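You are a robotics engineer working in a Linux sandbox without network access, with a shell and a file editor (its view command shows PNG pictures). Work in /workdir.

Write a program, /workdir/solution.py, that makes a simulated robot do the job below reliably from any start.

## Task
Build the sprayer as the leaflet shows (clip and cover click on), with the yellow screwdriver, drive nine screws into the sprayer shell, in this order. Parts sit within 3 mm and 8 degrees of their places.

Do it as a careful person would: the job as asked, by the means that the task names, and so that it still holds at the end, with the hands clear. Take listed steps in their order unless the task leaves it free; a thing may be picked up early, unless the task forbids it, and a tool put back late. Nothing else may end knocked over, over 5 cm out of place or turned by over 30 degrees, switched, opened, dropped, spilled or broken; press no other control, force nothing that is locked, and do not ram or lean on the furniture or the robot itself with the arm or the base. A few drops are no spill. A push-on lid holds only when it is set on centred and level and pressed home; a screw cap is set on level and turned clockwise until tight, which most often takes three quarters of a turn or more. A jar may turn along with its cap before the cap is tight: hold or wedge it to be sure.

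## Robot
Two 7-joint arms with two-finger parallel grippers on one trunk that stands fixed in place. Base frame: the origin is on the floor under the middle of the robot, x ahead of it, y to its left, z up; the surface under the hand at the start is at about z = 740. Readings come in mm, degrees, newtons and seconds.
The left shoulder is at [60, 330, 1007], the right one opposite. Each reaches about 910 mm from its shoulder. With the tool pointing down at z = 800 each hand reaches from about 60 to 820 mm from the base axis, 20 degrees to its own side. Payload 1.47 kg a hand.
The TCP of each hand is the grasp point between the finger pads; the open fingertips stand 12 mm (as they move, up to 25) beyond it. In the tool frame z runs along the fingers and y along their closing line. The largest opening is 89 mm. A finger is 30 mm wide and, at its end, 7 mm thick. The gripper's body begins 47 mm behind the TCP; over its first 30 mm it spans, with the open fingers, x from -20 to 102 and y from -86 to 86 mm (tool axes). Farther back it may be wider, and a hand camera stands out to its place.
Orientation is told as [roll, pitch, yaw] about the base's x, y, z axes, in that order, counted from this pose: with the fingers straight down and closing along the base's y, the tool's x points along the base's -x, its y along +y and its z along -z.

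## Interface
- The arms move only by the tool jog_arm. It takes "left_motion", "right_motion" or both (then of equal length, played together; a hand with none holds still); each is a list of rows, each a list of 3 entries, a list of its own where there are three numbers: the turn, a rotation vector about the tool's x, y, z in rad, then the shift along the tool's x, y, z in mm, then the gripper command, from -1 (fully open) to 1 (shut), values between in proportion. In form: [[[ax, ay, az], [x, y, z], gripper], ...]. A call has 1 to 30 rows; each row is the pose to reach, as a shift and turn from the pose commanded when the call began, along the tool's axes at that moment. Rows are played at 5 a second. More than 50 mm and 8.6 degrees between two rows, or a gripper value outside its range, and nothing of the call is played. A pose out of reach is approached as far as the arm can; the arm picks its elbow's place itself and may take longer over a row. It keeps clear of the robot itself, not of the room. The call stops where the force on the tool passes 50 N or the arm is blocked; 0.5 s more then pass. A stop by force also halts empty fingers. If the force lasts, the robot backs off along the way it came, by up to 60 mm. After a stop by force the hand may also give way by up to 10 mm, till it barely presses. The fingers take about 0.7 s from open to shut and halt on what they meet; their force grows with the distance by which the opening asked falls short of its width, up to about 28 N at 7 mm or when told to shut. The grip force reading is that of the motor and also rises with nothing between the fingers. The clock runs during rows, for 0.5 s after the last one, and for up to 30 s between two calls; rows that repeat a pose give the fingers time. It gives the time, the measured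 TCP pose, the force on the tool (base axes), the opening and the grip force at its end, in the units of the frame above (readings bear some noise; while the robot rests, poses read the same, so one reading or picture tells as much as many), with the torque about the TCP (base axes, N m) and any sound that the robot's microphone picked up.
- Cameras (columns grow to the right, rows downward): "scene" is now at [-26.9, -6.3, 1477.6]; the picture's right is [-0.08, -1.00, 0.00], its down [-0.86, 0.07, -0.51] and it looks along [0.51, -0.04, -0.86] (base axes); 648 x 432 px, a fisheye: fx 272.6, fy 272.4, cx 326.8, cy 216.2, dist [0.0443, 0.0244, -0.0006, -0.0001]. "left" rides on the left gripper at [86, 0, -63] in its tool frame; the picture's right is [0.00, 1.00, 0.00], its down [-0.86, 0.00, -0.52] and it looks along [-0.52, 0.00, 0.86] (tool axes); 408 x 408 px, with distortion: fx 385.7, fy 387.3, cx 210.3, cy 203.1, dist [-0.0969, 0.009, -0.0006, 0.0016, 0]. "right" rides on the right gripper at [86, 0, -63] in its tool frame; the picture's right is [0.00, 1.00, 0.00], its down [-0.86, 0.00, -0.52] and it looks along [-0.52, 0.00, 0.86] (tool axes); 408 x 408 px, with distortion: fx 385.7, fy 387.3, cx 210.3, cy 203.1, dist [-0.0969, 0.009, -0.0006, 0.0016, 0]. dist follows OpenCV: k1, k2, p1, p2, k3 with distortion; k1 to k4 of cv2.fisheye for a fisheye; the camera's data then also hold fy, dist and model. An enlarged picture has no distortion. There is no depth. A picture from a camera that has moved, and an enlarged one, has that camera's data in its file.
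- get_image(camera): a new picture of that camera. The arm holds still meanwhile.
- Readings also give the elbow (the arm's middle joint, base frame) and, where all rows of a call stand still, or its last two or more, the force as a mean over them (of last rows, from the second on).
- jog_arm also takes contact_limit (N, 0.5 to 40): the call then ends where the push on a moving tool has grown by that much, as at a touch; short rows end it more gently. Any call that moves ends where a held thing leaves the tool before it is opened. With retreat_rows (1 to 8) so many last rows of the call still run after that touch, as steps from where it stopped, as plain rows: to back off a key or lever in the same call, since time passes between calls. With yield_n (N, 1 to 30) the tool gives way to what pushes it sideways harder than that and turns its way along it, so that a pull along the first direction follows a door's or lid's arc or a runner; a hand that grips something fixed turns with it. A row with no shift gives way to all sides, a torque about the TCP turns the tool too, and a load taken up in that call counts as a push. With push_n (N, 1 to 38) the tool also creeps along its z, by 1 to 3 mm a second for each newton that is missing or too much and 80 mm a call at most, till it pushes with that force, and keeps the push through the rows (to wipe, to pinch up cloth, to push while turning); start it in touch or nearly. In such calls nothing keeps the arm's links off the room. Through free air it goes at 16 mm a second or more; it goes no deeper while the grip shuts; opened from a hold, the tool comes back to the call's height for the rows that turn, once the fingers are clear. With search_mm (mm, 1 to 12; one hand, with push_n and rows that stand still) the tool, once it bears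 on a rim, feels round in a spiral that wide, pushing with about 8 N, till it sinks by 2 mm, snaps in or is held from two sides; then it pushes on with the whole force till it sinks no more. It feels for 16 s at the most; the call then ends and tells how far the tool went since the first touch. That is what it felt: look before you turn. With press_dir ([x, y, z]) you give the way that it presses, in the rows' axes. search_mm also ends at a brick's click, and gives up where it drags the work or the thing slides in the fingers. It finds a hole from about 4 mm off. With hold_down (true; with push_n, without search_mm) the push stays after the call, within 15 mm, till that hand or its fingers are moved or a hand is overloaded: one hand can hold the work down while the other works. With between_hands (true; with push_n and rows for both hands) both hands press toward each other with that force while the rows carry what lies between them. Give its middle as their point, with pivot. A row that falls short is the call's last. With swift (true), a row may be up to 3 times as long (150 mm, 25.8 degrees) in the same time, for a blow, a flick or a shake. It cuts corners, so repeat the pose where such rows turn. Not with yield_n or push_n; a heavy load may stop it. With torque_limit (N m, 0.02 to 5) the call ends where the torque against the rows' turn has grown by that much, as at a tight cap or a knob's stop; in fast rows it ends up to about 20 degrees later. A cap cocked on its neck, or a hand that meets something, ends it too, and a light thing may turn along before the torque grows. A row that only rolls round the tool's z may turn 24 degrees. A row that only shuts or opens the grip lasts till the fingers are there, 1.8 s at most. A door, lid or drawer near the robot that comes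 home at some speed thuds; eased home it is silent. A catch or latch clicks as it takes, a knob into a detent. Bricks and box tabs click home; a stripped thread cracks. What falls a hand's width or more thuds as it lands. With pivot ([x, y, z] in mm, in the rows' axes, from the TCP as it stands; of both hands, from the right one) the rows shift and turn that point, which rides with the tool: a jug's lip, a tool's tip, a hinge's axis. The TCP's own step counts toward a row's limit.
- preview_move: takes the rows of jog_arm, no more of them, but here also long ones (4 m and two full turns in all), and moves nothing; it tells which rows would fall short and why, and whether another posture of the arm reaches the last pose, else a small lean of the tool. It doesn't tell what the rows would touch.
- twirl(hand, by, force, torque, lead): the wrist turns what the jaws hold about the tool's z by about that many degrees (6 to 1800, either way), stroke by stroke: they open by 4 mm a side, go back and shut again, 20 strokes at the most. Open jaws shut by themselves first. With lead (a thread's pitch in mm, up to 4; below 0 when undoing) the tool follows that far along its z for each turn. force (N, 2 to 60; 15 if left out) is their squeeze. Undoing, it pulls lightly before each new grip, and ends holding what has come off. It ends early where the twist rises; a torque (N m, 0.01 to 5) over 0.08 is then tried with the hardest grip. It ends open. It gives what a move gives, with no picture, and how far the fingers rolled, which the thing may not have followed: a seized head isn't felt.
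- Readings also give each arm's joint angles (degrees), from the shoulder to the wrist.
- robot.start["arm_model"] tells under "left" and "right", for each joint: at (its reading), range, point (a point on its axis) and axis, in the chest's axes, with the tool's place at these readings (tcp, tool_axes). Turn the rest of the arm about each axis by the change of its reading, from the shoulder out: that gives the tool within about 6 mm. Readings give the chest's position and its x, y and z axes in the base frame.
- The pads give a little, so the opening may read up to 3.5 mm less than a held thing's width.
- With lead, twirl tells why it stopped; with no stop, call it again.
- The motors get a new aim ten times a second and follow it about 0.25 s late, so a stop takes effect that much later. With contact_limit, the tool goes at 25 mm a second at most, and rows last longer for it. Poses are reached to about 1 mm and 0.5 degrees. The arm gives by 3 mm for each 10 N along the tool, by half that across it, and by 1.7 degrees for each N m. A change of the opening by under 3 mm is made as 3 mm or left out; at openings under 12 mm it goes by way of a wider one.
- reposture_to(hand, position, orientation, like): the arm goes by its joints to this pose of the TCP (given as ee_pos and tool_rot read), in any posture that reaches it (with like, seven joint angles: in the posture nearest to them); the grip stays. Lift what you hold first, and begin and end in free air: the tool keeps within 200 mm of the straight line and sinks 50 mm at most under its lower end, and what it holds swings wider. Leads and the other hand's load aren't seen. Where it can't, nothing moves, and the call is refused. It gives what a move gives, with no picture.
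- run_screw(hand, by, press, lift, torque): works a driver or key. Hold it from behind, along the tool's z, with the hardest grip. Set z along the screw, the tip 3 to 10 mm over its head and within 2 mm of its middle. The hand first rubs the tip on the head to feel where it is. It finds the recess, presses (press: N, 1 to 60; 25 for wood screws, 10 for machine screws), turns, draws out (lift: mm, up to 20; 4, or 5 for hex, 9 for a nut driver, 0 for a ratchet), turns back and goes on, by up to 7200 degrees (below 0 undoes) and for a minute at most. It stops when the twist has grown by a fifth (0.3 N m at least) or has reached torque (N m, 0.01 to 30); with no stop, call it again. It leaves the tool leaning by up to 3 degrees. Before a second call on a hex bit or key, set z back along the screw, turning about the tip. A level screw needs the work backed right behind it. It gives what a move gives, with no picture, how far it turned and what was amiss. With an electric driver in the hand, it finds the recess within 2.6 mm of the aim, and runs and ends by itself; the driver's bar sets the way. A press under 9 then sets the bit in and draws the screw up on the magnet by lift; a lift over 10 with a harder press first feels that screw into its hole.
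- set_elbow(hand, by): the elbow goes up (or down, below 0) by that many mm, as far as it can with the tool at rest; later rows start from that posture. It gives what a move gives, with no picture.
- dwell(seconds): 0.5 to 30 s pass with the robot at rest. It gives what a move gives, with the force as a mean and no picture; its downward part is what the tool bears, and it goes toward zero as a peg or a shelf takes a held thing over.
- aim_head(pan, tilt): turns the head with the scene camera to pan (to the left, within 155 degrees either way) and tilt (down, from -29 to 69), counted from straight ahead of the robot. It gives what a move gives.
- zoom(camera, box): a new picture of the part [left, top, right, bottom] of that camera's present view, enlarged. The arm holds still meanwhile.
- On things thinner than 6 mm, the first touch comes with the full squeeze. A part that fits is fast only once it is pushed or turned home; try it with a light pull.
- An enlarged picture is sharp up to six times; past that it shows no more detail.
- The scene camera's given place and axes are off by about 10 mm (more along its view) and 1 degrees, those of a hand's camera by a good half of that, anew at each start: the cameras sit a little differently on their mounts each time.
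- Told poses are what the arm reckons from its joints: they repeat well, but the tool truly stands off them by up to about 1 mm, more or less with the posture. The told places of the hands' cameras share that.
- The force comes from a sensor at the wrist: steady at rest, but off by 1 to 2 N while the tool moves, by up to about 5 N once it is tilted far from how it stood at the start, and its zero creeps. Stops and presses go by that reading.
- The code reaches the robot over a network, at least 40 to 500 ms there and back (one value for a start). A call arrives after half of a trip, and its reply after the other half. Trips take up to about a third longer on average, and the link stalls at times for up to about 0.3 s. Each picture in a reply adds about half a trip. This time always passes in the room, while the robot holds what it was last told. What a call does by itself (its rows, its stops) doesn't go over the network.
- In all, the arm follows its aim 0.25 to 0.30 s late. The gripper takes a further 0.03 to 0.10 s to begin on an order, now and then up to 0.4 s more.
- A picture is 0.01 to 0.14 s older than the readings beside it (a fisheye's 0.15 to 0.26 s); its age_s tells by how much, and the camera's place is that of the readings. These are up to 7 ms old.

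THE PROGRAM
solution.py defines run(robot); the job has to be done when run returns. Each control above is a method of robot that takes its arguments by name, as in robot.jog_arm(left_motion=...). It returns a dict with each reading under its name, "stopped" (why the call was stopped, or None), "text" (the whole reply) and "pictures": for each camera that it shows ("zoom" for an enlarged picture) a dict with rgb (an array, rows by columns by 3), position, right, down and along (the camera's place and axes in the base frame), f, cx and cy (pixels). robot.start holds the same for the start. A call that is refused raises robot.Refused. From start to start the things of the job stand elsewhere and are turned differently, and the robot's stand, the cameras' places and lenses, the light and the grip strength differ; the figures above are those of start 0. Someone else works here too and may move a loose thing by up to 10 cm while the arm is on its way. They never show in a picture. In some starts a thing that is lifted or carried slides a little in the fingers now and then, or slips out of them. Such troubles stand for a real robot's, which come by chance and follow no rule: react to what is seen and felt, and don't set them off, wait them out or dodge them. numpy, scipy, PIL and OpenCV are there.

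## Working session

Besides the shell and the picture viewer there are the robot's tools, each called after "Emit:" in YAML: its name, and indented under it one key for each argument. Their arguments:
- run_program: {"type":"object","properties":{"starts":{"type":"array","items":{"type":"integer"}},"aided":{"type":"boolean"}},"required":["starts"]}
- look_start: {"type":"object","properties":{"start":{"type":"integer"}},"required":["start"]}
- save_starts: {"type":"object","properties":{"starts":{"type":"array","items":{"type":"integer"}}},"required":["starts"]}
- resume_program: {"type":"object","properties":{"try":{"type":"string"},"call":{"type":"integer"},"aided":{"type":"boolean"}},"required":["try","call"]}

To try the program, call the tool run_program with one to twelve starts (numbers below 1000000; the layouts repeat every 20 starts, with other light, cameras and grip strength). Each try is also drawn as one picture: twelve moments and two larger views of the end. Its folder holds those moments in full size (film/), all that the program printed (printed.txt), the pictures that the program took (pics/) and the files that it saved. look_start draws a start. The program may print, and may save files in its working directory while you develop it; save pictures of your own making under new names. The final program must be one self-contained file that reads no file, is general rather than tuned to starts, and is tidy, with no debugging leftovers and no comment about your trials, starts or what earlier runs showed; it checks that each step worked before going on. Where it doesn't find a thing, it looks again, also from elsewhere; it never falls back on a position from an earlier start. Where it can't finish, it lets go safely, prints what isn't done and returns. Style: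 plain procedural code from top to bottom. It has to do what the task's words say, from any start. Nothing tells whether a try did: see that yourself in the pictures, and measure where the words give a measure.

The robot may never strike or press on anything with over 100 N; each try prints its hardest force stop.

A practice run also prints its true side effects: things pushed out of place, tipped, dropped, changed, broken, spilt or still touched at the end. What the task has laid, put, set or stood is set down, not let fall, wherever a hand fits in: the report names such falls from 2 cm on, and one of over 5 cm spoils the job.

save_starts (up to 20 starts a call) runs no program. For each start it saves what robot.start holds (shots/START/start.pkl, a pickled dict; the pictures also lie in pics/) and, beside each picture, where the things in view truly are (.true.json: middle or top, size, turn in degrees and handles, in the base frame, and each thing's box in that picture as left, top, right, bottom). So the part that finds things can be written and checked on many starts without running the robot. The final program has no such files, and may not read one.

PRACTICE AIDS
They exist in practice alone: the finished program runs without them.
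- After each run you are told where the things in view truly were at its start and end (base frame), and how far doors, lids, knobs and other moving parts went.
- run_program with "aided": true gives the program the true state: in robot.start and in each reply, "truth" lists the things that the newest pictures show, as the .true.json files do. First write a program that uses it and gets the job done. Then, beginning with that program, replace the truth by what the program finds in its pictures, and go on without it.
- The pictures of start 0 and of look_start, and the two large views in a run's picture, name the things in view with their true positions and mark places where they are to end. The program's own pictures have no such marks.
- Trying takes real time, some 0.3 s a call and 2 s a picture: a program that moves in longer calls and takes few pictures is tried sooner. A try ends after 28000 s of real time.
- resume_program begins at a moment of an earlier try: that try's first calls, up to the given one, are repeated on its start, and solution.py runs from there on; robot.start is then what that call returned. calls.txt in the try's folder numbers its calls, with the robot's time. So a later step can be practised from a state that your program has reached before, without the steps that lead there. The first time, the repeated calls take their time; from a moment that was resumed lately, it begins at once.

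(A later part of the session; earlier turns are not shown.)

```bash
cd /workdir; python tools/final.py; cp solution.py tools/final_063.py; python -m py_compile solution.py && echo ok; grep -n "say(\|keep(\|TRUTH\|truth\|open(\|pickle\|traceback\|time\.\|checkpoint" solution.py; grep -n "^ *#" solution.py | cut -c1-170; diff tools/final_057.py solution.py
```

```text
unused globals: []
long lines: [] lines: 2366
ok
27:# ---------------------------------------------------------------- poses
97:# ---------------------------------------------------------------- arm kinematics
153:# ---------------------------------------------------------------- moving the hands
352:# ---------------------------------------------------------------- cameras
438:# ---------------------------------------------------------------- convex solids
510:# ---------------------------------------------------------------- the sprayer
511:# Each part's axes are those of the shell once it is in: x towards the tip, y away from the grip, z up.
556:# The cover has next to no play towards the shell's nose piece, so it is set on a little to the rear.
562:# Where each part sits in the shell, in the order of the leaflet, and where it waits on the parts board.
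600:# The two halves of the housing are recognised by their screw holes.
604:# Along which of its axes the fingers may close on a thing, and how wide it is there.
610:# A circuit board that has fallen flat is pinched by its edges, with the fingertips on the bench; there it counts as this thick.
613:# The big things are taken by a piece near their centre of weight: the grip's front bar, and the driver's waist.
620:# Turns after which a part shows the same outline, so that only its button or its arrow tells them apart.
624:# The ways in which a thing can lie: as in the shell, on an end, on a side, or upside down.
808:# ---------------------------------------------------------------- fitting a model to pictures
810:# Hue, its spread, and the least saturation. They allow for overexposure, which pales a colour and turns yellow greenish.
813:# The brightness at which a grey begins to count, and from which it counts in full.
986:# ---------------------------------------------------------------- searching pictures
1143:# ---------------------------------------------------------------- what stands on the bench
1425:# ---------------------------------------------------------------- choosing a grasp
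1681:# ---------------------------------------------------------------- looking closely
1879:# ---------------------------------------------------------------- the load between the fingers
2029:# ---------------------------------------------------------------- picking and placing
2231:# ---------------------------------------------------------------- the screws
2314:# ---------------------------------------------------------------- the job
311a312,316
> def twisted(hand):
>     """Whether the upper arm has wound far away from the elbow-up posture."""
>     return abs(reading(hand, "joint angles")[2]) > 45
> 
> 
316,317c321,322
<     twisted = int(abs(reading(hand, "joint angles")[2]) > 45 and not state[hand]["load"])
<     for detour in ("none", "on the spot", (450, 260, 940), (500, 330, 960), (330, 380, 1020))[twisted:]:
---
>     first = int(twisted(hand) and not state[hand]["load"])
>     for detour in ("none", "on the spot", (450, 260, 940), (500, 330, 960), (330, 380, 1020))[first:]:
782a788,789
>             if twisted(hand):
>                 reposture(hand, station)
2064c2071,2072
<     load = state[hand]["load"]
---
>     """Lets go of the load, after taking off any push that would make the fingers sink as they open."""
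>     load, sprung = state[hand]["load"], tool(hand)[2, 3] - state[hand]["aim"][2, 3]
2065a2074,2075
>     if sprung > 1.2:
>         move(hand, raised(state[hand]["aim"], sprung))
2224c2234
<     """Looks straight down a well. Returns how far off it is from where it was thought to be, and whether it has its screw.
---
>     """Looks straight down a well. Returns where its mouth is, and whether it has its screw.
2240c2250
<     return on_level(view, middle, mouth[2]) - mouth, max(contrasts) > 0.15
---
>     return on_level(view, middle, mouth[2]), max(contrasts) > 0.105
2244,2246c2254,2259
<     """The wells that have no screw. Corrects the place of the cover on the way."""
<     offsets, screwed = zip(*map(look_into, WELL_ORDER))
<     state["things"]["cover"] = shift(np.median(offsets, axis=0)) @ state["things"]["cover"]
---
>     """The wells that have no screw. Corrects the place and the turn of the cover on the way."""
>     mouths, screwed = zip(*map(look_into, WELL_ORDER))
>     cover = state["things"]["cover"]
>     step = least_squares(lambda step: (apply(cover @ nudge([0, 0, *step, 0]), WELLS[WELL_ORDER]) - mouths)[:, :2].ravel(),
>                          np.zeros(3), loss="soft_l1", f_scale=0.3).x
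>     state["things"]["cover"] = cover @ nudge([0, 0, *step, 0])
2251,2252c2264,2269
<     """Finds a well with the driver's nose and pushes until the screw is in."""
<     load = state[hand]["load"]
---
>     """Finds a well with the driver's nose and pushes until the screw is in.
> 
>     On the slope of the barrel, a nose that comes to rest low has missed on the downhill side.
>     """
>     load, climb = state[hand]["load"], 0.0
>     uphill = state["things"]["cover"][:3, 1] * np.sign(60 - WELLS[well, 1]) * (WELLS[well, 1] > 30)
2254c2271
<         mouth = shift(1.3 * offset) @ over_well(well, yaw, 0) @ load["hold"]
---
>         mouth = shift(1.3 * offset + climb * uphill) @ over_well(well, yaw, 0) @ load["hold"]
2262a2280
>         climb = np.clip(climb + 0.4 * depth, -1.5, 2.5)
```

Emit:
run_program:
  starts: [500,501,502,503,504,505,506,507,508,509]

```text
start 500: the program ran to its end; ended at 1056 s after 746 calls; force stops 0; side effects: none; picture: runs/063_start500/film.png
truly, at the start (base frame, mm): pump motor middle [628.0, 226.0, 760.0], turned -107.0 degrees; pump head middle [517.0, 357.0, 753.0], turned 29.0 degrees; green circuit board middle [612.0, 91.0, 763.0], turned -96.0 degrees; line filter middle [562.0, 233.0, 758.0], turned -107.0 degrees; brass jet middle [554.0, 162.0, 755.0], turned 85.0 degrees; blue lamp board middle [547.0, 94.0, 761.0], turned -96.0 degrees; red contact middle [509.0, 192.0, 762.0], turned -96.0 degrees; black contact middle [459.0, 197.0, 762.0], turned -96.0 degrees; sprayer cell middle [489.0, 250.0, 757.0], turned -96.0 degrees; teal micro switch middle [400.0, -25.0, 750.0], turned 58.0 degrees; orange motor clip middle [373.0, 224.0, 746.0], turned 131.0 degrees; sprayer cover middle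 [447.0, -426.0, 753.0], turned -128.0 degrees; yellow screwdriver middle [699.0, -345.0, 757.0], turned -75.0 degrees; sprayer shell middle [553.0, -100.0, 771.0], turned -90.0 degrees; grey parts board middle [544.0, 166.0, 749.0], turned -96.0 degrees
truly, at the end (base frame, mm): pump motor middle [612.0, -23.0, 778.0], turned -77.0 degrees; pump head middle [612.0, -58.0, 778.0], turned -90.0 degrees; green circuit board middle [611.0, -98.0, 777.0], turned -90.0 degrees; line filter middle [612.0, -138.0, 778.0], turned -77.0 degrees; brass jet middle [613.0, -183.0, 778.0], turned -18.0 degrees; blue lamp board middle [612.0, -190.0, 781.0], turned -90.0 degrees; red contact middle [558.0, -24.0, 777.0], turned -90.0 degrees; black contact middle [487.0, -25.0, 777.0], turned -90.0 degrees; sprayer cell middle [523.0, -24.0, 780.0], turned -90.0 degrees; orange motor clip middle [613.0, -23.0, 784.0], turned -90.0 degrees; sprayer cover middle [553.0, -99.0, 791.0], turned -90.0 degrees; yellow screwdriver middle [699.0, -346.0, 757.0], turned -75.0 degrees; sprayer shell middle [553.0, -100.0, 771.0], turned -90.0 degrees

start 501: the program ran to its end; ended at 1329 s after 820 calls; force stops 0; side effects: none; picture: runs/063_start501/film.png
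truly, at the start (base frame, mm): pump motor middle [548.0, 293.0, 760.0], turned -93.0 degrees; pump head middle [345.0, 173.0, 757.0], turned -43.0 degrees; green circuit board middle [546.0, 157.0, 763.0], turned -90.0 degrees; line filter middle [481.0, 293.0, 758.0], turned -93.0 degrees; brass jet middle [481.0, 222.0, 755.0], turned 90.0 degrees; blue lamp board middle [481.0, 153.0, 761.0], turned -90.0 degrees; red contact middle [433.0, 247.0, 762.0], turned -90.0 degrees; black contact middle [383.0, 247.0, 762.0], turned -90.0 degrees; sprayer cell middle [407.0, 303.0, 757.0], turned -90.0 degrees; teal micro switch middle [553.0, 366.0, 750.0], turned 71.0 degrees; orange motor clip middle [600.0, 334.0, 749.0], turned -18.0 degrees; sprayer cover middle [561.0, -424.0, 753.0], turned 78.0 degrees; yellow screwdriver middle [633.0, -293.0, 757.0], turned 89.0 degrees; sprayer shell middle [419.0, -39.0, 771.0], turned 148.0 degrees; grey parts board middle [471.0, 225.0, 749.0], turned -90.0 degrees; leaflet middle [756.0, 82.0, 873.0], turned -84.0 degrees
truly, at the end (base frame, mm): pump motor middle [562.0, 27.0, 778.0], turned -77.0 degrees; pump head middle [562.0, -9.0, 778.0], turned -90.0 degrees; green circuit board middle [560.0, -48.0, 777.0], turned -90.0 degrees; line filter middle [563.0, -89.0, 778.0], turned -78.0 degrees; brass jet middle [562.0, -134.0, 778.0], turned -32.0 degrees; blue lamp board middle [562.0, -140.0, 781.0], turned -90.0 degrees; red contact middle [508.0, 25.0, 777.0], turned -90.0 degrees; black contact middle [437.0, 26.0, 777.0], turned -90.0 degrees; sprayer cell middle [473.0, 25.0, 780.0], turned -90.0 degrees; teal micro switch middle [524.0, -13.0, 780.0], turned -90.0 degrees; orange motor clip middle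 [563.0, 27.0, 784.0], turned -89.0 degrees; sprayer cover middle [503.0, -50.0, 791.0], turned -90.0 degrees; yellow screwdriver middle [633.0, -293.0, 757.0], turned 89.0 degrees; sprayer shell middle [503.0, -50.0, 771.0], turned -90.0 degrees; grey parts board middle [470.0, 225.0, 749.0], turned -90.0 degrees

start 502: the program ran to its end; ended at 1975 s after 1234 calls; force stops 4, the hardest at 50 N; side effects: stick driver on the floor; pressed on rack with the arm or base; picture: runs/063_start502/film.png
truly, at the start (base frame, mm): pump motor middle [619.0, 350.0, 760.0], turned -112.0 degrees; pump head middle [479.0, 284.0, 759.0], turned -44.0 degrees; green circuit board middle [579.0, 220.0, 763.0], turned -106.0 degrees; line filter middle [555.0, 369.0, 758.0], turned -112.0 degrees; brass jet middle [535.0, 301.0, 755.0], turned 74.0 degrees; blue lamp board middle [516.0, 234.0, 761.0], turned -106.0 degrees; red contact middle [496.0, 338.0, 762.0], turned -106.0 degrees; black contact middle [448.0, 352.0, 762.0], turned -106.0 degrees; sprayer cell middle [487.0, 399.0, 757.0], turned -106.0 degrees; orange motor clip middle [686.0, 45.0, 746.0], turned -121.0 degrees; sprayer cover middle [461.0, -274.0, 753.0], turned -131.0 degrees; yellow screwdriver middle [727.0, -186.0, 757.0], turned 41.0 degrees; sprayer shell middle [503.0, 0.0, 771.0], turned -90.0 degrees; grey parts board middle [526.0, 306.0, 749.0], turned -106.0 degrees; leaflet middle [822.0, 164.0, 873.0], turned -89.0 degrees
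truly, at the end (base frame, mm): pump motor middle [563.0, 76.0, 778.0], turned -78.0 degrees; pump head middle [563.0, 41.0, 778.0], turned -90.0 degrees; green circuit board middle [561.0, 2.0, 777.0], turned -90.0 degrees; line filter middle [563.0, -39.0, 778.0], turned -78.0 degrees; brass jet middle [563.0, -84.0, 778.0], turned -37.0 degrees; blue lamp board middle [563.0, -90.0, 781.0], turned -90.0 degrees; red contact middle [509.0, 75.0, 777.0], turned -90.0 degrees; black contact middle [438.0, 75.0, 777.0], turned -90.0 degrees; sprayer cell middle [474.0, 75.0, 780.0], turned -90.0 degrees; orange motor clip middle [563.0, 77.0, 784.0], turned -89.0 degrees; sprayer cover middle [503.0, 0.0, 791.0], turned -90.0 degrees; yellow screwdriver middle [-234.0, -247.0, 17.0], turned 79.0 degrees; sprayer shell middle [503.0, 0.0, 771.0], turned -90.0 degrees; grey parts board middle [526.0, 306.0, 749.0], turned -106.0 degrees
Stopped: the right hand was stopped on its way: stopped in row 5 (right hand): the force on the tool passed its limit at 50 N (the readings are from after the stop); the commanded pose is now the measured one. Not done: screws.
The hands could not be got clear: the right hand was stopped on its way: stopped in row 3 (right hand): the force on the tool passed its limit at 50 N (the readings are from after the stop); the commanded pose is now the measured one.

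start 503: the program ran to its end; ended at 1525 s after 827 calls; force stops 0; side effects: none; picture: runs/063_start503/film.png
truly, at the start (base frame, mm): pump motor middle [640.0, 192.0, 760.0], turned -104.0 degrees; pump head middle [695.0, 105.0, 756.0], turned -31.0 degrees; green circuit board middle [641.0, 56.0, 763.0], turned -89.0 degrees; line filter middle [573.0, 191.0, 758.0], turned -104.0 degrees; brass jet middle [574.0, 120.0, 755.0], turned 92.0 degrees; blue lamp board middle [576.0, 51.0, 761.0], turned -89.0 degrees; red contact middle [526.0, 144.0, 762.0], turned -89.0 degrees; black contact middle [476.0, 143.0, 762.0], turned -89.0 degrees; sprayer cell middle [499.0, 199.0, 757.0], turned -89.0 degrees; teal micro switch middle [394.0, -132.0, 750.0], turned -39.0 degrees; orange motor clip middle [388.0, -248.0, 746.0], turned 128.0 degrees; sprayer cover middle [546.0, -547.0, 753.0], turned -126.0 degrees; yellow screwdriver middle [472.0, -351.0, 763.0], turned -49.0 degrees; sprayer shell middle [553.0, -200.0, 771.0], turned -90.0 degrees; grey parts board middle [564.0, 122.0, 749.0], turned -89.0 degrees
truly, at the end (base frame, mm): pump motor middle [613.0, -123.0, 778.0], turned -70.0 degrees; pump head middle [613.0, -158.0, 778.0], turned -90.0 degrees; green circuit board middle [611.0, -197.0, 777.0], turned -90.0 degrees; line filter middle [613.0, -238.0, 778.0], turned -70.0 degrees; brass jet middle [613.0, -283.0, 778.0], turned 16.0 degrees; blue lamp board middle [613.0, -290.0, 781.0], turned -90.0 degrees; red contact middle [558.0, -124.0, 777.0], turned -90.0 degrees; black contact middle [487.0, -125.0, 777.0], turned -90.0 degrees; sprayer cell middle [523.0, -124.0, 780.0], turned -90.0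 degrees; sprayer cover middle [553.0, -199.0, 791.0], turned -90.0 degrees; yellow screwdriver middle [471.0, -350.0, 763.0], turned -49.0 degrees; sprayer shell middle [553.0, -200.0, 771.0], turned -90.0 degrees

start 504: the program ran to its end; ended at 1282 s after 819 calls; force stops 0; side effects: none; picture: runs/063_start504/film.png
truly, at the start (base frame, mm): pump motor middle [595.0, 175.0, 760.0], turned -102.0 degrees; pump head middle [402.0, 109.0, 759.0], turned 88.0 degrees; green circuit board middle [559.0, 43.0, 763.0], turned -105.0 degrees; line filter middle [530.0, 191.0, 758.0], turned -102.0 degrees; brass jet middle [512.0, 123.0, 755.0], turned 75.0 degrees; blue lamp board middle [495.0, 56.0, 761.0], turned -105.0 degrees; red contact middle [472.0, 159.0, 762.0], turned -105.0 degrees; black contact middle [424.0, 172.0, 762.0], turned -105.0 degrees; sprayer cell middle [461.0, 220.0, 757.0], turned -105.0 degrees; orange motor clip middle [360.0, -56.0, 746.0], turned -6.0 degrees; sprayer cover middle [461.0, -555.0, 753.0], turned -119.0 degrees; yellow screwdriver middle [369.0, -208.0, 763.0], turned -99.0 degrees; sprayer shell middle [503.0, -200.0, 771.0], turned -90.0 degrees; grey parts board middle [503.0, 128.0, 749.0], turned -105.0 degrees; leaflet middle [814.0, -64.0, 873.0], turned -77.0 degrees
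truly, at the end (base frame, mm): pump motor middle [562.0, -123.0, 778.0], turned -62.0 degrees; pump head middle [563.0, -158.0, 778.0], turned -90.0 degrees; green circuit board middle [560.0, -198.0, 777.0], turned -90.0 degrees; line filter middle [563.0, -238.0, 778.0], turned -61.0 degrees; brass jet middle [563.0, -283.0, 778.0], turned 25.0 degrees; blue lamp board middle [563.0, -290.0, 781.0], turned -90.0 degrees; red contact middle [508.0, -124.0, 777.0], turned -90.0 degrees; black contact middle [437.0, -125.0, 777.0], turned -90.0 degrees; sprayer cell middle [473.0, -124.0, 780.0], turned -90.0 degrees; sprayer cover middle [503.0, -200.0, 791.0], turned -90.0 degrees; yellow screwdriver middle [370.0, -208.0, 763.0], turned -99.0 degrees; sprayer shell middle [503.0, -199.0, 771.0], turned -90.0 degrees

start 505: the program ran to its end; ended at 1256 s after 751 calls; force stops 0; side effects: none; picture: runs/063_start505/film.png
truly, at the start (base frame, mm): pump motor middle [560.0, 246.0, 760.0], turned -102.0 degrees; pump head middle [345.0, -142.0, 753.0], turned -61.0 degrees; green circuit board middle [556.0, 110.0, 763.0], turned -91.0 degrees; line filter middle [493.0, 247.0, 758.0], turned -102.0 degrees; brass jet middle [492.0, 176.0, 755.0], turned 90.0 degrees; blue lamp board middle [491.0, 107.0, 761.0], turned -91.0 degrees; red contact middle [445.0, 202.0, 762.0], turned -91.0 degrees; black contact middle [395.0, 203.0, 762.0], turned -91.0 degrees; sprayer cell middle [420.0, 259.0, 757.0], turned -91.0 degrees; teal micro switch middle [520.0, 346.0, 750.0], turned 57.0 degrees; orange motor clip middle [724.0, 124.0, 746.0], turned 31.0 degrees; sprayer cover middle [467.0, -398.0, 753.0], turned 61.0 degrees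; yellow screwdriver middle [715.0, -334.0, 757.0], turned -26.0 degrees; sprayer shell middle [503.0, -100.0, 771.0], turned -90.0 degrees; grey parts board middle [482.0, 180.0, 749.0], turned -91.0 degrees
truly, at the end (base frame, mm): pump motor middle [563.0, -24.0, 778.0], turned -66.0 degrees; green circuit board middle [560.0, -98.0, 777.0], turned -90.0 degrees; line filter middle [562.0, -139.0, 778.0], turned -145.0 degrees; brass jet middle [562.0, -184.0, 778.0], turned -4.0 degrees; blue lamp board middle [562.0, -190.0, 781.0], turned -90.0 degrees; red contact middle [509.0, -24.0, 777.0], turned -90.0 degrees; black contact middle [437.0, -25.0, 777.0], turned -90.0 degrees; sprayer cell middle [474.0, -24.0, 780.0], turned -90.0 degrees; teal micro switch middle [524.0, -63.0, 780.0], turned -90.0 degrees; orange motor clip middle [563.0, -23.0, 784.0], turned -90.0 degrees; sprayer cover middle [503.0, -99.0, 791.0], turned -90.0 degrees; yellow screwdriver middle [714.0, -334.0, 757.0], turned -26.0 degrees; sprayer shell middle [503.0, -100.0, 771.0], turned -90.0 degrees

start 506: the program ran to its end; ended at 1312 s after 770 calls; force stops 0; side effects: none; picture: runs/063_start506/film.png
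truly, at the start (base frame, mm): pump motor middle [589.0, 219.0, 760.0], turned -89.0 degrees; pump head middle [559.0, 36.0, 759.0], turned -75.0 degrees; green circuit board middle [621.0, 87.0, 763.0], turned -75.0 degrees; line filter middle [524.0, 202.0, 758.0], turned -89.0 degrees; brass jet middle [542.0, 134.0, 755.0], turned 105.0 degrees; red contact middle [489.0, 146.0, 762.0], turned -75.0 degrees; black contact middle [441.0, 133.0, 762.0], turned -75.0 degrees; sprayer cell middle [450.0, 193.0, 757.0], turned -75.0 degrees; teal micro switch middle [709.0, 0.0, 750.0], turned -128.0 degrees; orange motor clip middle [699.0, -85.0, 746.0], turned -26.0 degrees; sprayer cover middle [485.0, -540.0, 753.0], turned -81.0 degrees; yellow screwdriver middle [725.0, -263.0, 757.0], turned 49.0 degrees; sprayer shell middle [553.0, -150.0, 771.0], turned -90.0 degrees; grey parts board middle [531.0, 134.0, 749.0], turned -75.0 degrees; motor stock box middle [863.0, 360.0, 770.0], turned -88.0 degrees; motor stock box middle [858.0, 450.0, 770.0], turned -93.0 degrees
truly, at the end (base frame, mm): pump motor middle [613.0, -73.0, 778.0], turned -72.0 degrees; green circuit board middle [610.0, -147.0, 777.0], turned -90.0 degrees; line filter middle [613.0, -188.0, 778.0], turned -71.0 degrees; brass jet middle [613.0, -233.0, 778.0], turned 10.0 degrees; sprayer cover middle [553.0, -149.0, 791.0], turned -90.0 degrees; yellow screwdriver middle [725.0, -264.0, 757.0], turned 49.0 degrees; sprayer shell middle [553.0, -149.0, 771.0], turned -90.0 degrees

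start 507: the program ran to its end; ended at 1317 s after 777 calls; force stops 0; side effects: none; picture: runs/063_start507/film.png
truly, at the start (base frame, mm): pump motor middle [625.0, 248.0, 760.0], turned -112.0 degrees; pump head middle [702.0, -37.0, 753.0], turned 45.0 degrees; green circuit board middle [595.0, 116.0, 763.0], turned -102.0 degrees; line filter middle [559.0, 262.0, 758.0], turned -112.0 degrees; brass jet middle [545.0, 192.0, 755.0], turned 79.0 degrees; blue lamp board middle [531.0, 125.0, 761.0], turned -102.0 degrees; red contact middle [503.0, 227.0, 762.0], turned -102.0 degrees; black contact middle [454.0, 237.0, 762.0], turned -102.0 degrees; sprayer cell middle [488.0, 287.0, 757.0], turned -102.0 degrees; teal micro switch middle [590.0, 243.0, 756.0], turned 79.0 degrees; orange motor clip middle [699.0, 65.0, 746.0], turned 28.0 degrees; sprayer cover middle [528.0, -515.0, 753.0], turned -41.0 degrees; yellow screwdriver middle [712.0, -224.0, 757.0], turned 170.0 degrees; sprayer shell middle [553.0, -100.0, 771.0], turned -90.0 degrees; grey parts board middle [535.0, 197.0, 749.0], turned -102.0 degrees; leaflet middle [862.0, 4.0, 873.0], turned -90.0 degrees
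truly, at the end (base frame, mm): pump motor middle [613.0, -23.0, 778.0], turned -67.0 degrees; green circuit board middle [610.0, -97.0, 777.0], turned -90.0 degrees; line filter middle [614.0, -138.0, 778.0], turned -63.0 degrees; brass jet middle [614.0, -183.0, 778.0], turned 16.0 degrees; blue lamp board middle [613.0, -190.0, 781.0], turned -90.0 degrees; red contact middle [559.0, -25.0, 777.0], turned -90.0 degrees; black contact middle [487.0, -24.0, 777.0], turned -90.0 degrees; sprayer cell middle [524.0, -25.0, 780.0], turned -90.0 degrees; teal micro switch middle [575.0, -62.0, 780.0], turned -90.0 degrees; orange motor clip middle [613.0, -23.0, 784.0], turned -90.0 degrees; sprayer cover middle [553.0, -99.0, 791.0], turned -90.0 degrees; yellow screwdriver middle [712.0, -225.0, 757.0], turned 170.0 degrees; sprayer shell middle [553.0, -99.0, 771.0], turned -90.0 degrees

start 508: the program ran to its end; ended at 1217 s after 865 calls; force stops 0; side effects: none; picture: runs/063_start508/film.png
truly, at the start (base frame, mm): pump motor middle [660.0, 238.0, 760.0], turned -89.0 degrees; pump head middle [487.0, -29.0, 753.0], turned 141.0 degrees; green circuit board middle [687.0, 105.0, 763.0], turned -78.0 degrees; line filter middle [595.0, 224.0, 758.0], turned -89.0 degrees; brass jet middle [610.0, 155.0, 755.0], turned 103.0 degrees; blue lamp board middle [625.0, 87.0, 761.0], turned -78.0 degrees; red contact middle [558.0, 169.0, 762.0], turned -78.0 degrees; black contact middle [509.0, 158.0, 762.0], turned -78.0 degrees; sprayer cell middle [520.0, 218.0, 757.0], turned -78.0 degrees; teal micro switch middle [523.0, -125.0, 750.0], turned 107.0 degrees; orange motor clip middle [743.0, 68.0, 749.0], turned -37.0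 degrees; sprayer cover middle [607.0, -462.0, 753.0], turned 21.0 degrees; yellow screwdriver middle [495.0, -233.0, 757.0], turned 31.0 degrees; sprayer shell middle [653.0, -150.0, 771.0], turned -90.0 degrees; grey parts board middle [599.0, 155.0, 749.0], turned -78.0 degrees
truly, at the end (base frame, mm): pump motor middle [713.0, -73.0, 778.0], turned -72.0 degrees; pump head middle [713.0, -109.0, 778.0], turned -90.0 degrees; green circuit board middle [711.0, -148.0, 777.0], turned -90.0 degrees; line filter middle [713.0, -189.0, 778.0], turned -72.0 degrees; brass jet middle [713.0, -233.0, 778.0], turned 0.0 degrees; blue lamp board middle [713.0, -240.0, 781.0], turned -90.0 degrees; red contact middle [658.0, -75.0, 777.0], turned -90.0 degrees; black contact middle [587.0, -75.0, 777.0], turned -90.0 degrees; sprayer cell middle [623.0, -74.0, 780.0], turned -90.0 degrees; teal micro switch middle [674.0, -113.0, 780.0], turned -90.0 degrees; orange motor clip middle [713.0, -73.0, 784.0], turned -90.0 degrees; sprayer cover middle [653.0, -149.0, 791.0], turned -90.0 degrees; yellow screwdriver middle [497.0, -232.0, 757.0], turned 32.0 degrees; sprayer shell middle [653.0, -149.0, 771.0], turned -90.0 degrees

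start 509: the program ran to its end; ended at 661 s after 354 calls; force stops 0; side effects: none; picture: runs/063_start509/film.png
truly, at the start (base frame, mm): pump motor middle [493.0, 348.0, 760.0], turned -97.0 degrees; pump head middle [366.0, 0.0, 753.0], turned -64.0 degrees; green circuit board middle [499.0, 212.0, 763.0], turned -86.0 degrees; line filter middle [426.0, 343.0, 758.0], turned -97.0 degrees; brass jet middle [430.0, 273.0, 755.0], turned 94.0 degrees; blue lamp board middle [434.0, 204.0, 761.0], turned -86.0 degrees; red contact middle [381.0, 295.0, 762.0], turned -86.0 degrees; black contact middle [331.0, 291.0, 762.0], turned -86.0 degrees; sprayer cell middle [351.0, 349.0, 757.0], turned -86.0 degrees; teal micro switch middle [648.0, 247.0, 750.0], turned -145.0 degrees; orange motor clip middle [339.0, 432.0, 746.0], turned -60.0 degrees; sprayer cover middle [439.0, -255.0, 753.0], turned -178.0 degrees; yellow screwdriver middle [674.0, -54.0, 757.0], turned -23.0 degrees; sprayer shell middle [503.0, 0.0, 771.0], turned -90.0 degrees; grey parts board middle [419.0, 275.0, 749.0], turned -86.0 degrees
truly, at the end (base frame, mm): pump motor middle [564.0, 77.0, 778.0], turned -67.0 degrees; pump head middle [563.0, 42.0, 778.0], turned -90.0 degrees; green circuit board middle [499.0, 212.0, 763.0], turned -86.0 degrees; line filter middle [426.0, 343.0, 758.0], turned -65.0 degrees; brass jet middle [430.0, 273.0, 755.0], turned 93.0 degrees; blue lamp board middle [434.0, 204.0, 761.0], turned -86.0 degrees; red contact middle [381.0, 295.0, 762.0], turned -86.0 degrees; black contact middle [331.0, 291.0, 762.0], turned -86.0 degrees; sprayer cell middle [351.0, 349.0, 757.0], turned -86.0 degrees; teal micro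 switch middle [648.0, 247.0, 750.0], turned -145.0 degrees; orange motor clip middle [489.0, 74.0, 775.0], turned 135.0 degrees; sprayer cover middle [439.0, -255.0, 753.0], turned -178.0 degrees; yellow screwdriver middle [674.0, -54.0, 757.0], turned -23.0 degrees; sprayer shell middle [504.0, 0.0, 771.0], turned -90.0 degrees; grey parts board middle [419.0, 275.0, 749.0], turned -86.0 degrees
Stopped: the clip was not found where it can be grasped. Not done: clip, filter, green, jet, lamp, black, red, cell, switch, cover, screws.
```

View /workdir/runs/063_start502/film.png

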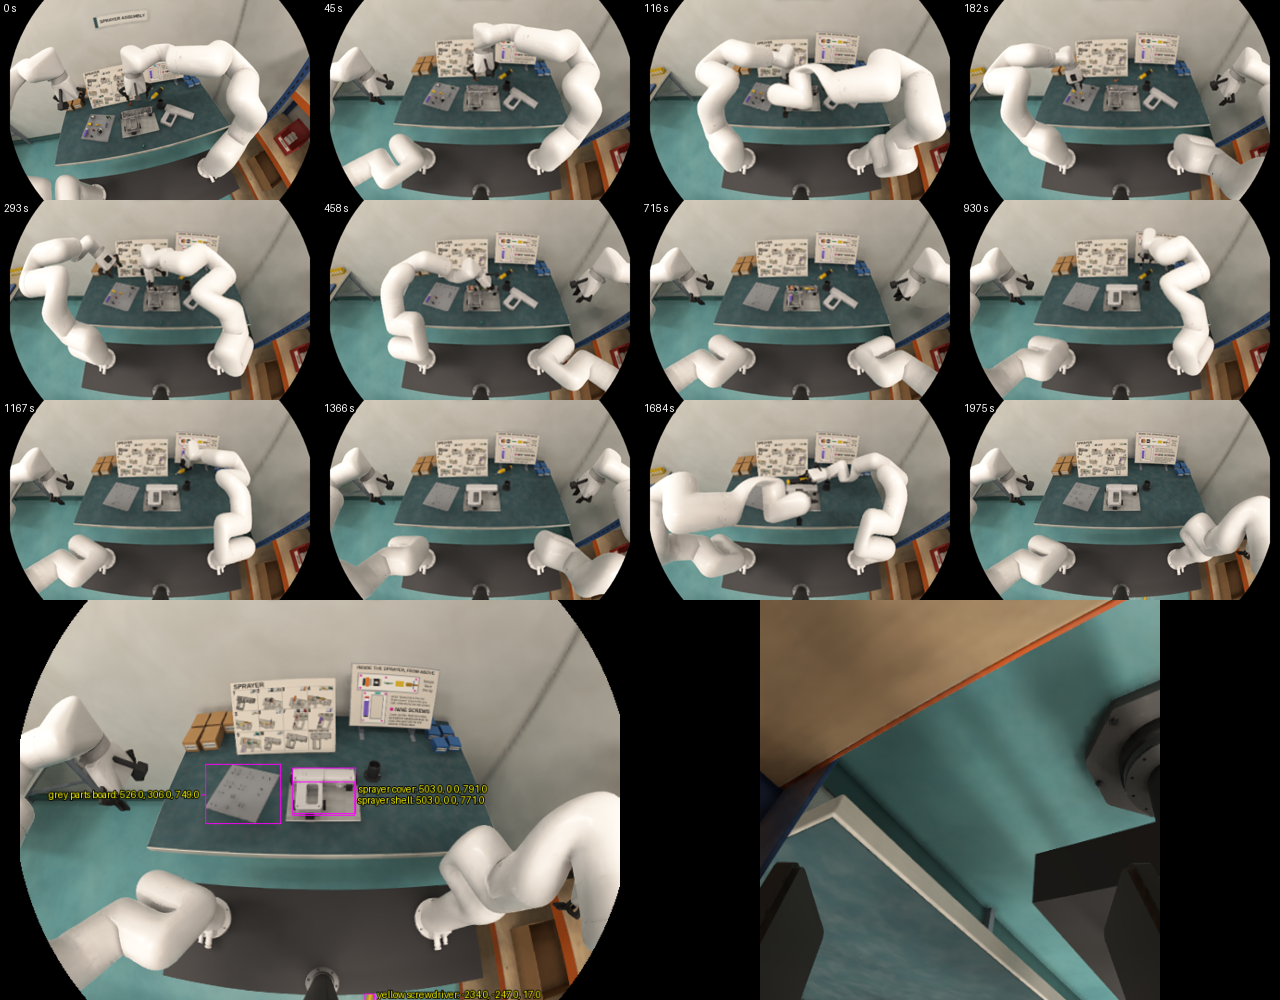

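```bash
cd /workdir; ls runs/063_start502 runs/063_start502/film; head -5 runs/063_start502/calls.txt | cut -c1-250; grep -n -i "stop\|refus\|reposture\|thud" runs/063_start502/calls.txt | cut -c1-220 | tail -70; cat tools/searches.py; cat tools/strip.py
```

```text
runs/063_start502:
calls.txt
film
film.png
pics
printed.txt
solution.py

runs/063_start502/film:
00_0s.png
01_45s.png
02_116s.png
03_182s.png
04_293s.png
05_458s.png
06_715s.png
07_930s.png
08_1167s.png
09_1366s.png
10_1684s.png
11_1975s.png
1 2.2 s reposture_to
2 5.2 s jog_arm
3 9.0 s jog_arm
4 10.3 s aim_head
5 10.3 s get_image
1:1 2.2 s reposture_to
94:94 91.0 s reposture_to
121:121 128.1 s reposture_to
184:184 251.4 s reposture_to
291:291 406.1 s reposture_to
493:493 680.8 s reposture_to
541:541 759.1 s reposture_to
576:576 793.6 s reposture_to
638:638 871.8 s reposture_to
696:696 997.2 s reposture_to
771:771 1161.5 s reposture_to
812:812 1241.3 s reposture_to
869:869 1353.7 s reposture_to
964:964 1546.8 s reposture_to
974:974 1563.0 s reposture_to
977:977 1573.7 s reposture_to
1152:1152 1812.8 s reposture_to
1154:1154 1821.1 s reposture_to
1156:1156 1824.2 s reposture_to
1158:1158 1827.8 s reposture_to
1215:1215 1933.5 s reposture_to
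"""Lists mid-job surveys (a thing had to be searched for) in tries of the final file."""
import glob,json,sys,re
for d in sorted(sum([glob.glob('/workdir/runs/%s_start*'%r) for r in sys.argv[1:]],[])):
    js=sorted(glob.glob(d+'/pics/*_zoom.json'),key=lambda p:int(p.split('/')[-1].split('_')[0]))
    scene=[int(j.split('/')[-1].split('_')[0]) for j in js if json.load(open(j))['position'][2]>1300]
    groups=[]
    for k in scene:
        if groups and k-groups[-1][-1]<=1: groups[-1].append(k)
        else: groups.append([k])
    print(d.split('/')[-1],[(g[0],len(g)) for g in groups],'calls',len(open(d+'/calls.txt').readlines()))
"""strip.py RUNDIR from to [size cols]: hand-camera pictures in a range of numbers -> /tmp/m.png"""
import glob,json,sys,cv2,numpy as np
args=sys.argv[1:]; ims=[]; size,cols=130,12
while args:
    d,a,b=args[:3]; args=args[3:]
    js=sorted(glob.glob('/workdir/runs/'+d+'/pics/*_zoom.json'),key=lambda p:int(p.split('/')[-1].split('_')[0]))
    for j in js:
        k=int(j.split('/')[-1].split('_')[0])
        if int(a)<=k<=int(b) and json.load(open(j))['position'][2]<1300:
            im=cv2.resize(cv2.imread(j.replace('.json','.png')),(size,size),interpolation=cv2.INTER_AREA)
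            cv2.putText(im,d.split('start')[1]+':'+str(k),(2,12),0,0.42,(0,255,255),1,cv2.LINE_AA); ims.append(im)
    while len(ims)%cols: ims.append(ims[0]*0)
cv2.imwrite('/tmp/m.png',np.vstack([np.hstack(ims[k:k+cols]) for k in range(0,len(ims),cols)]))
```

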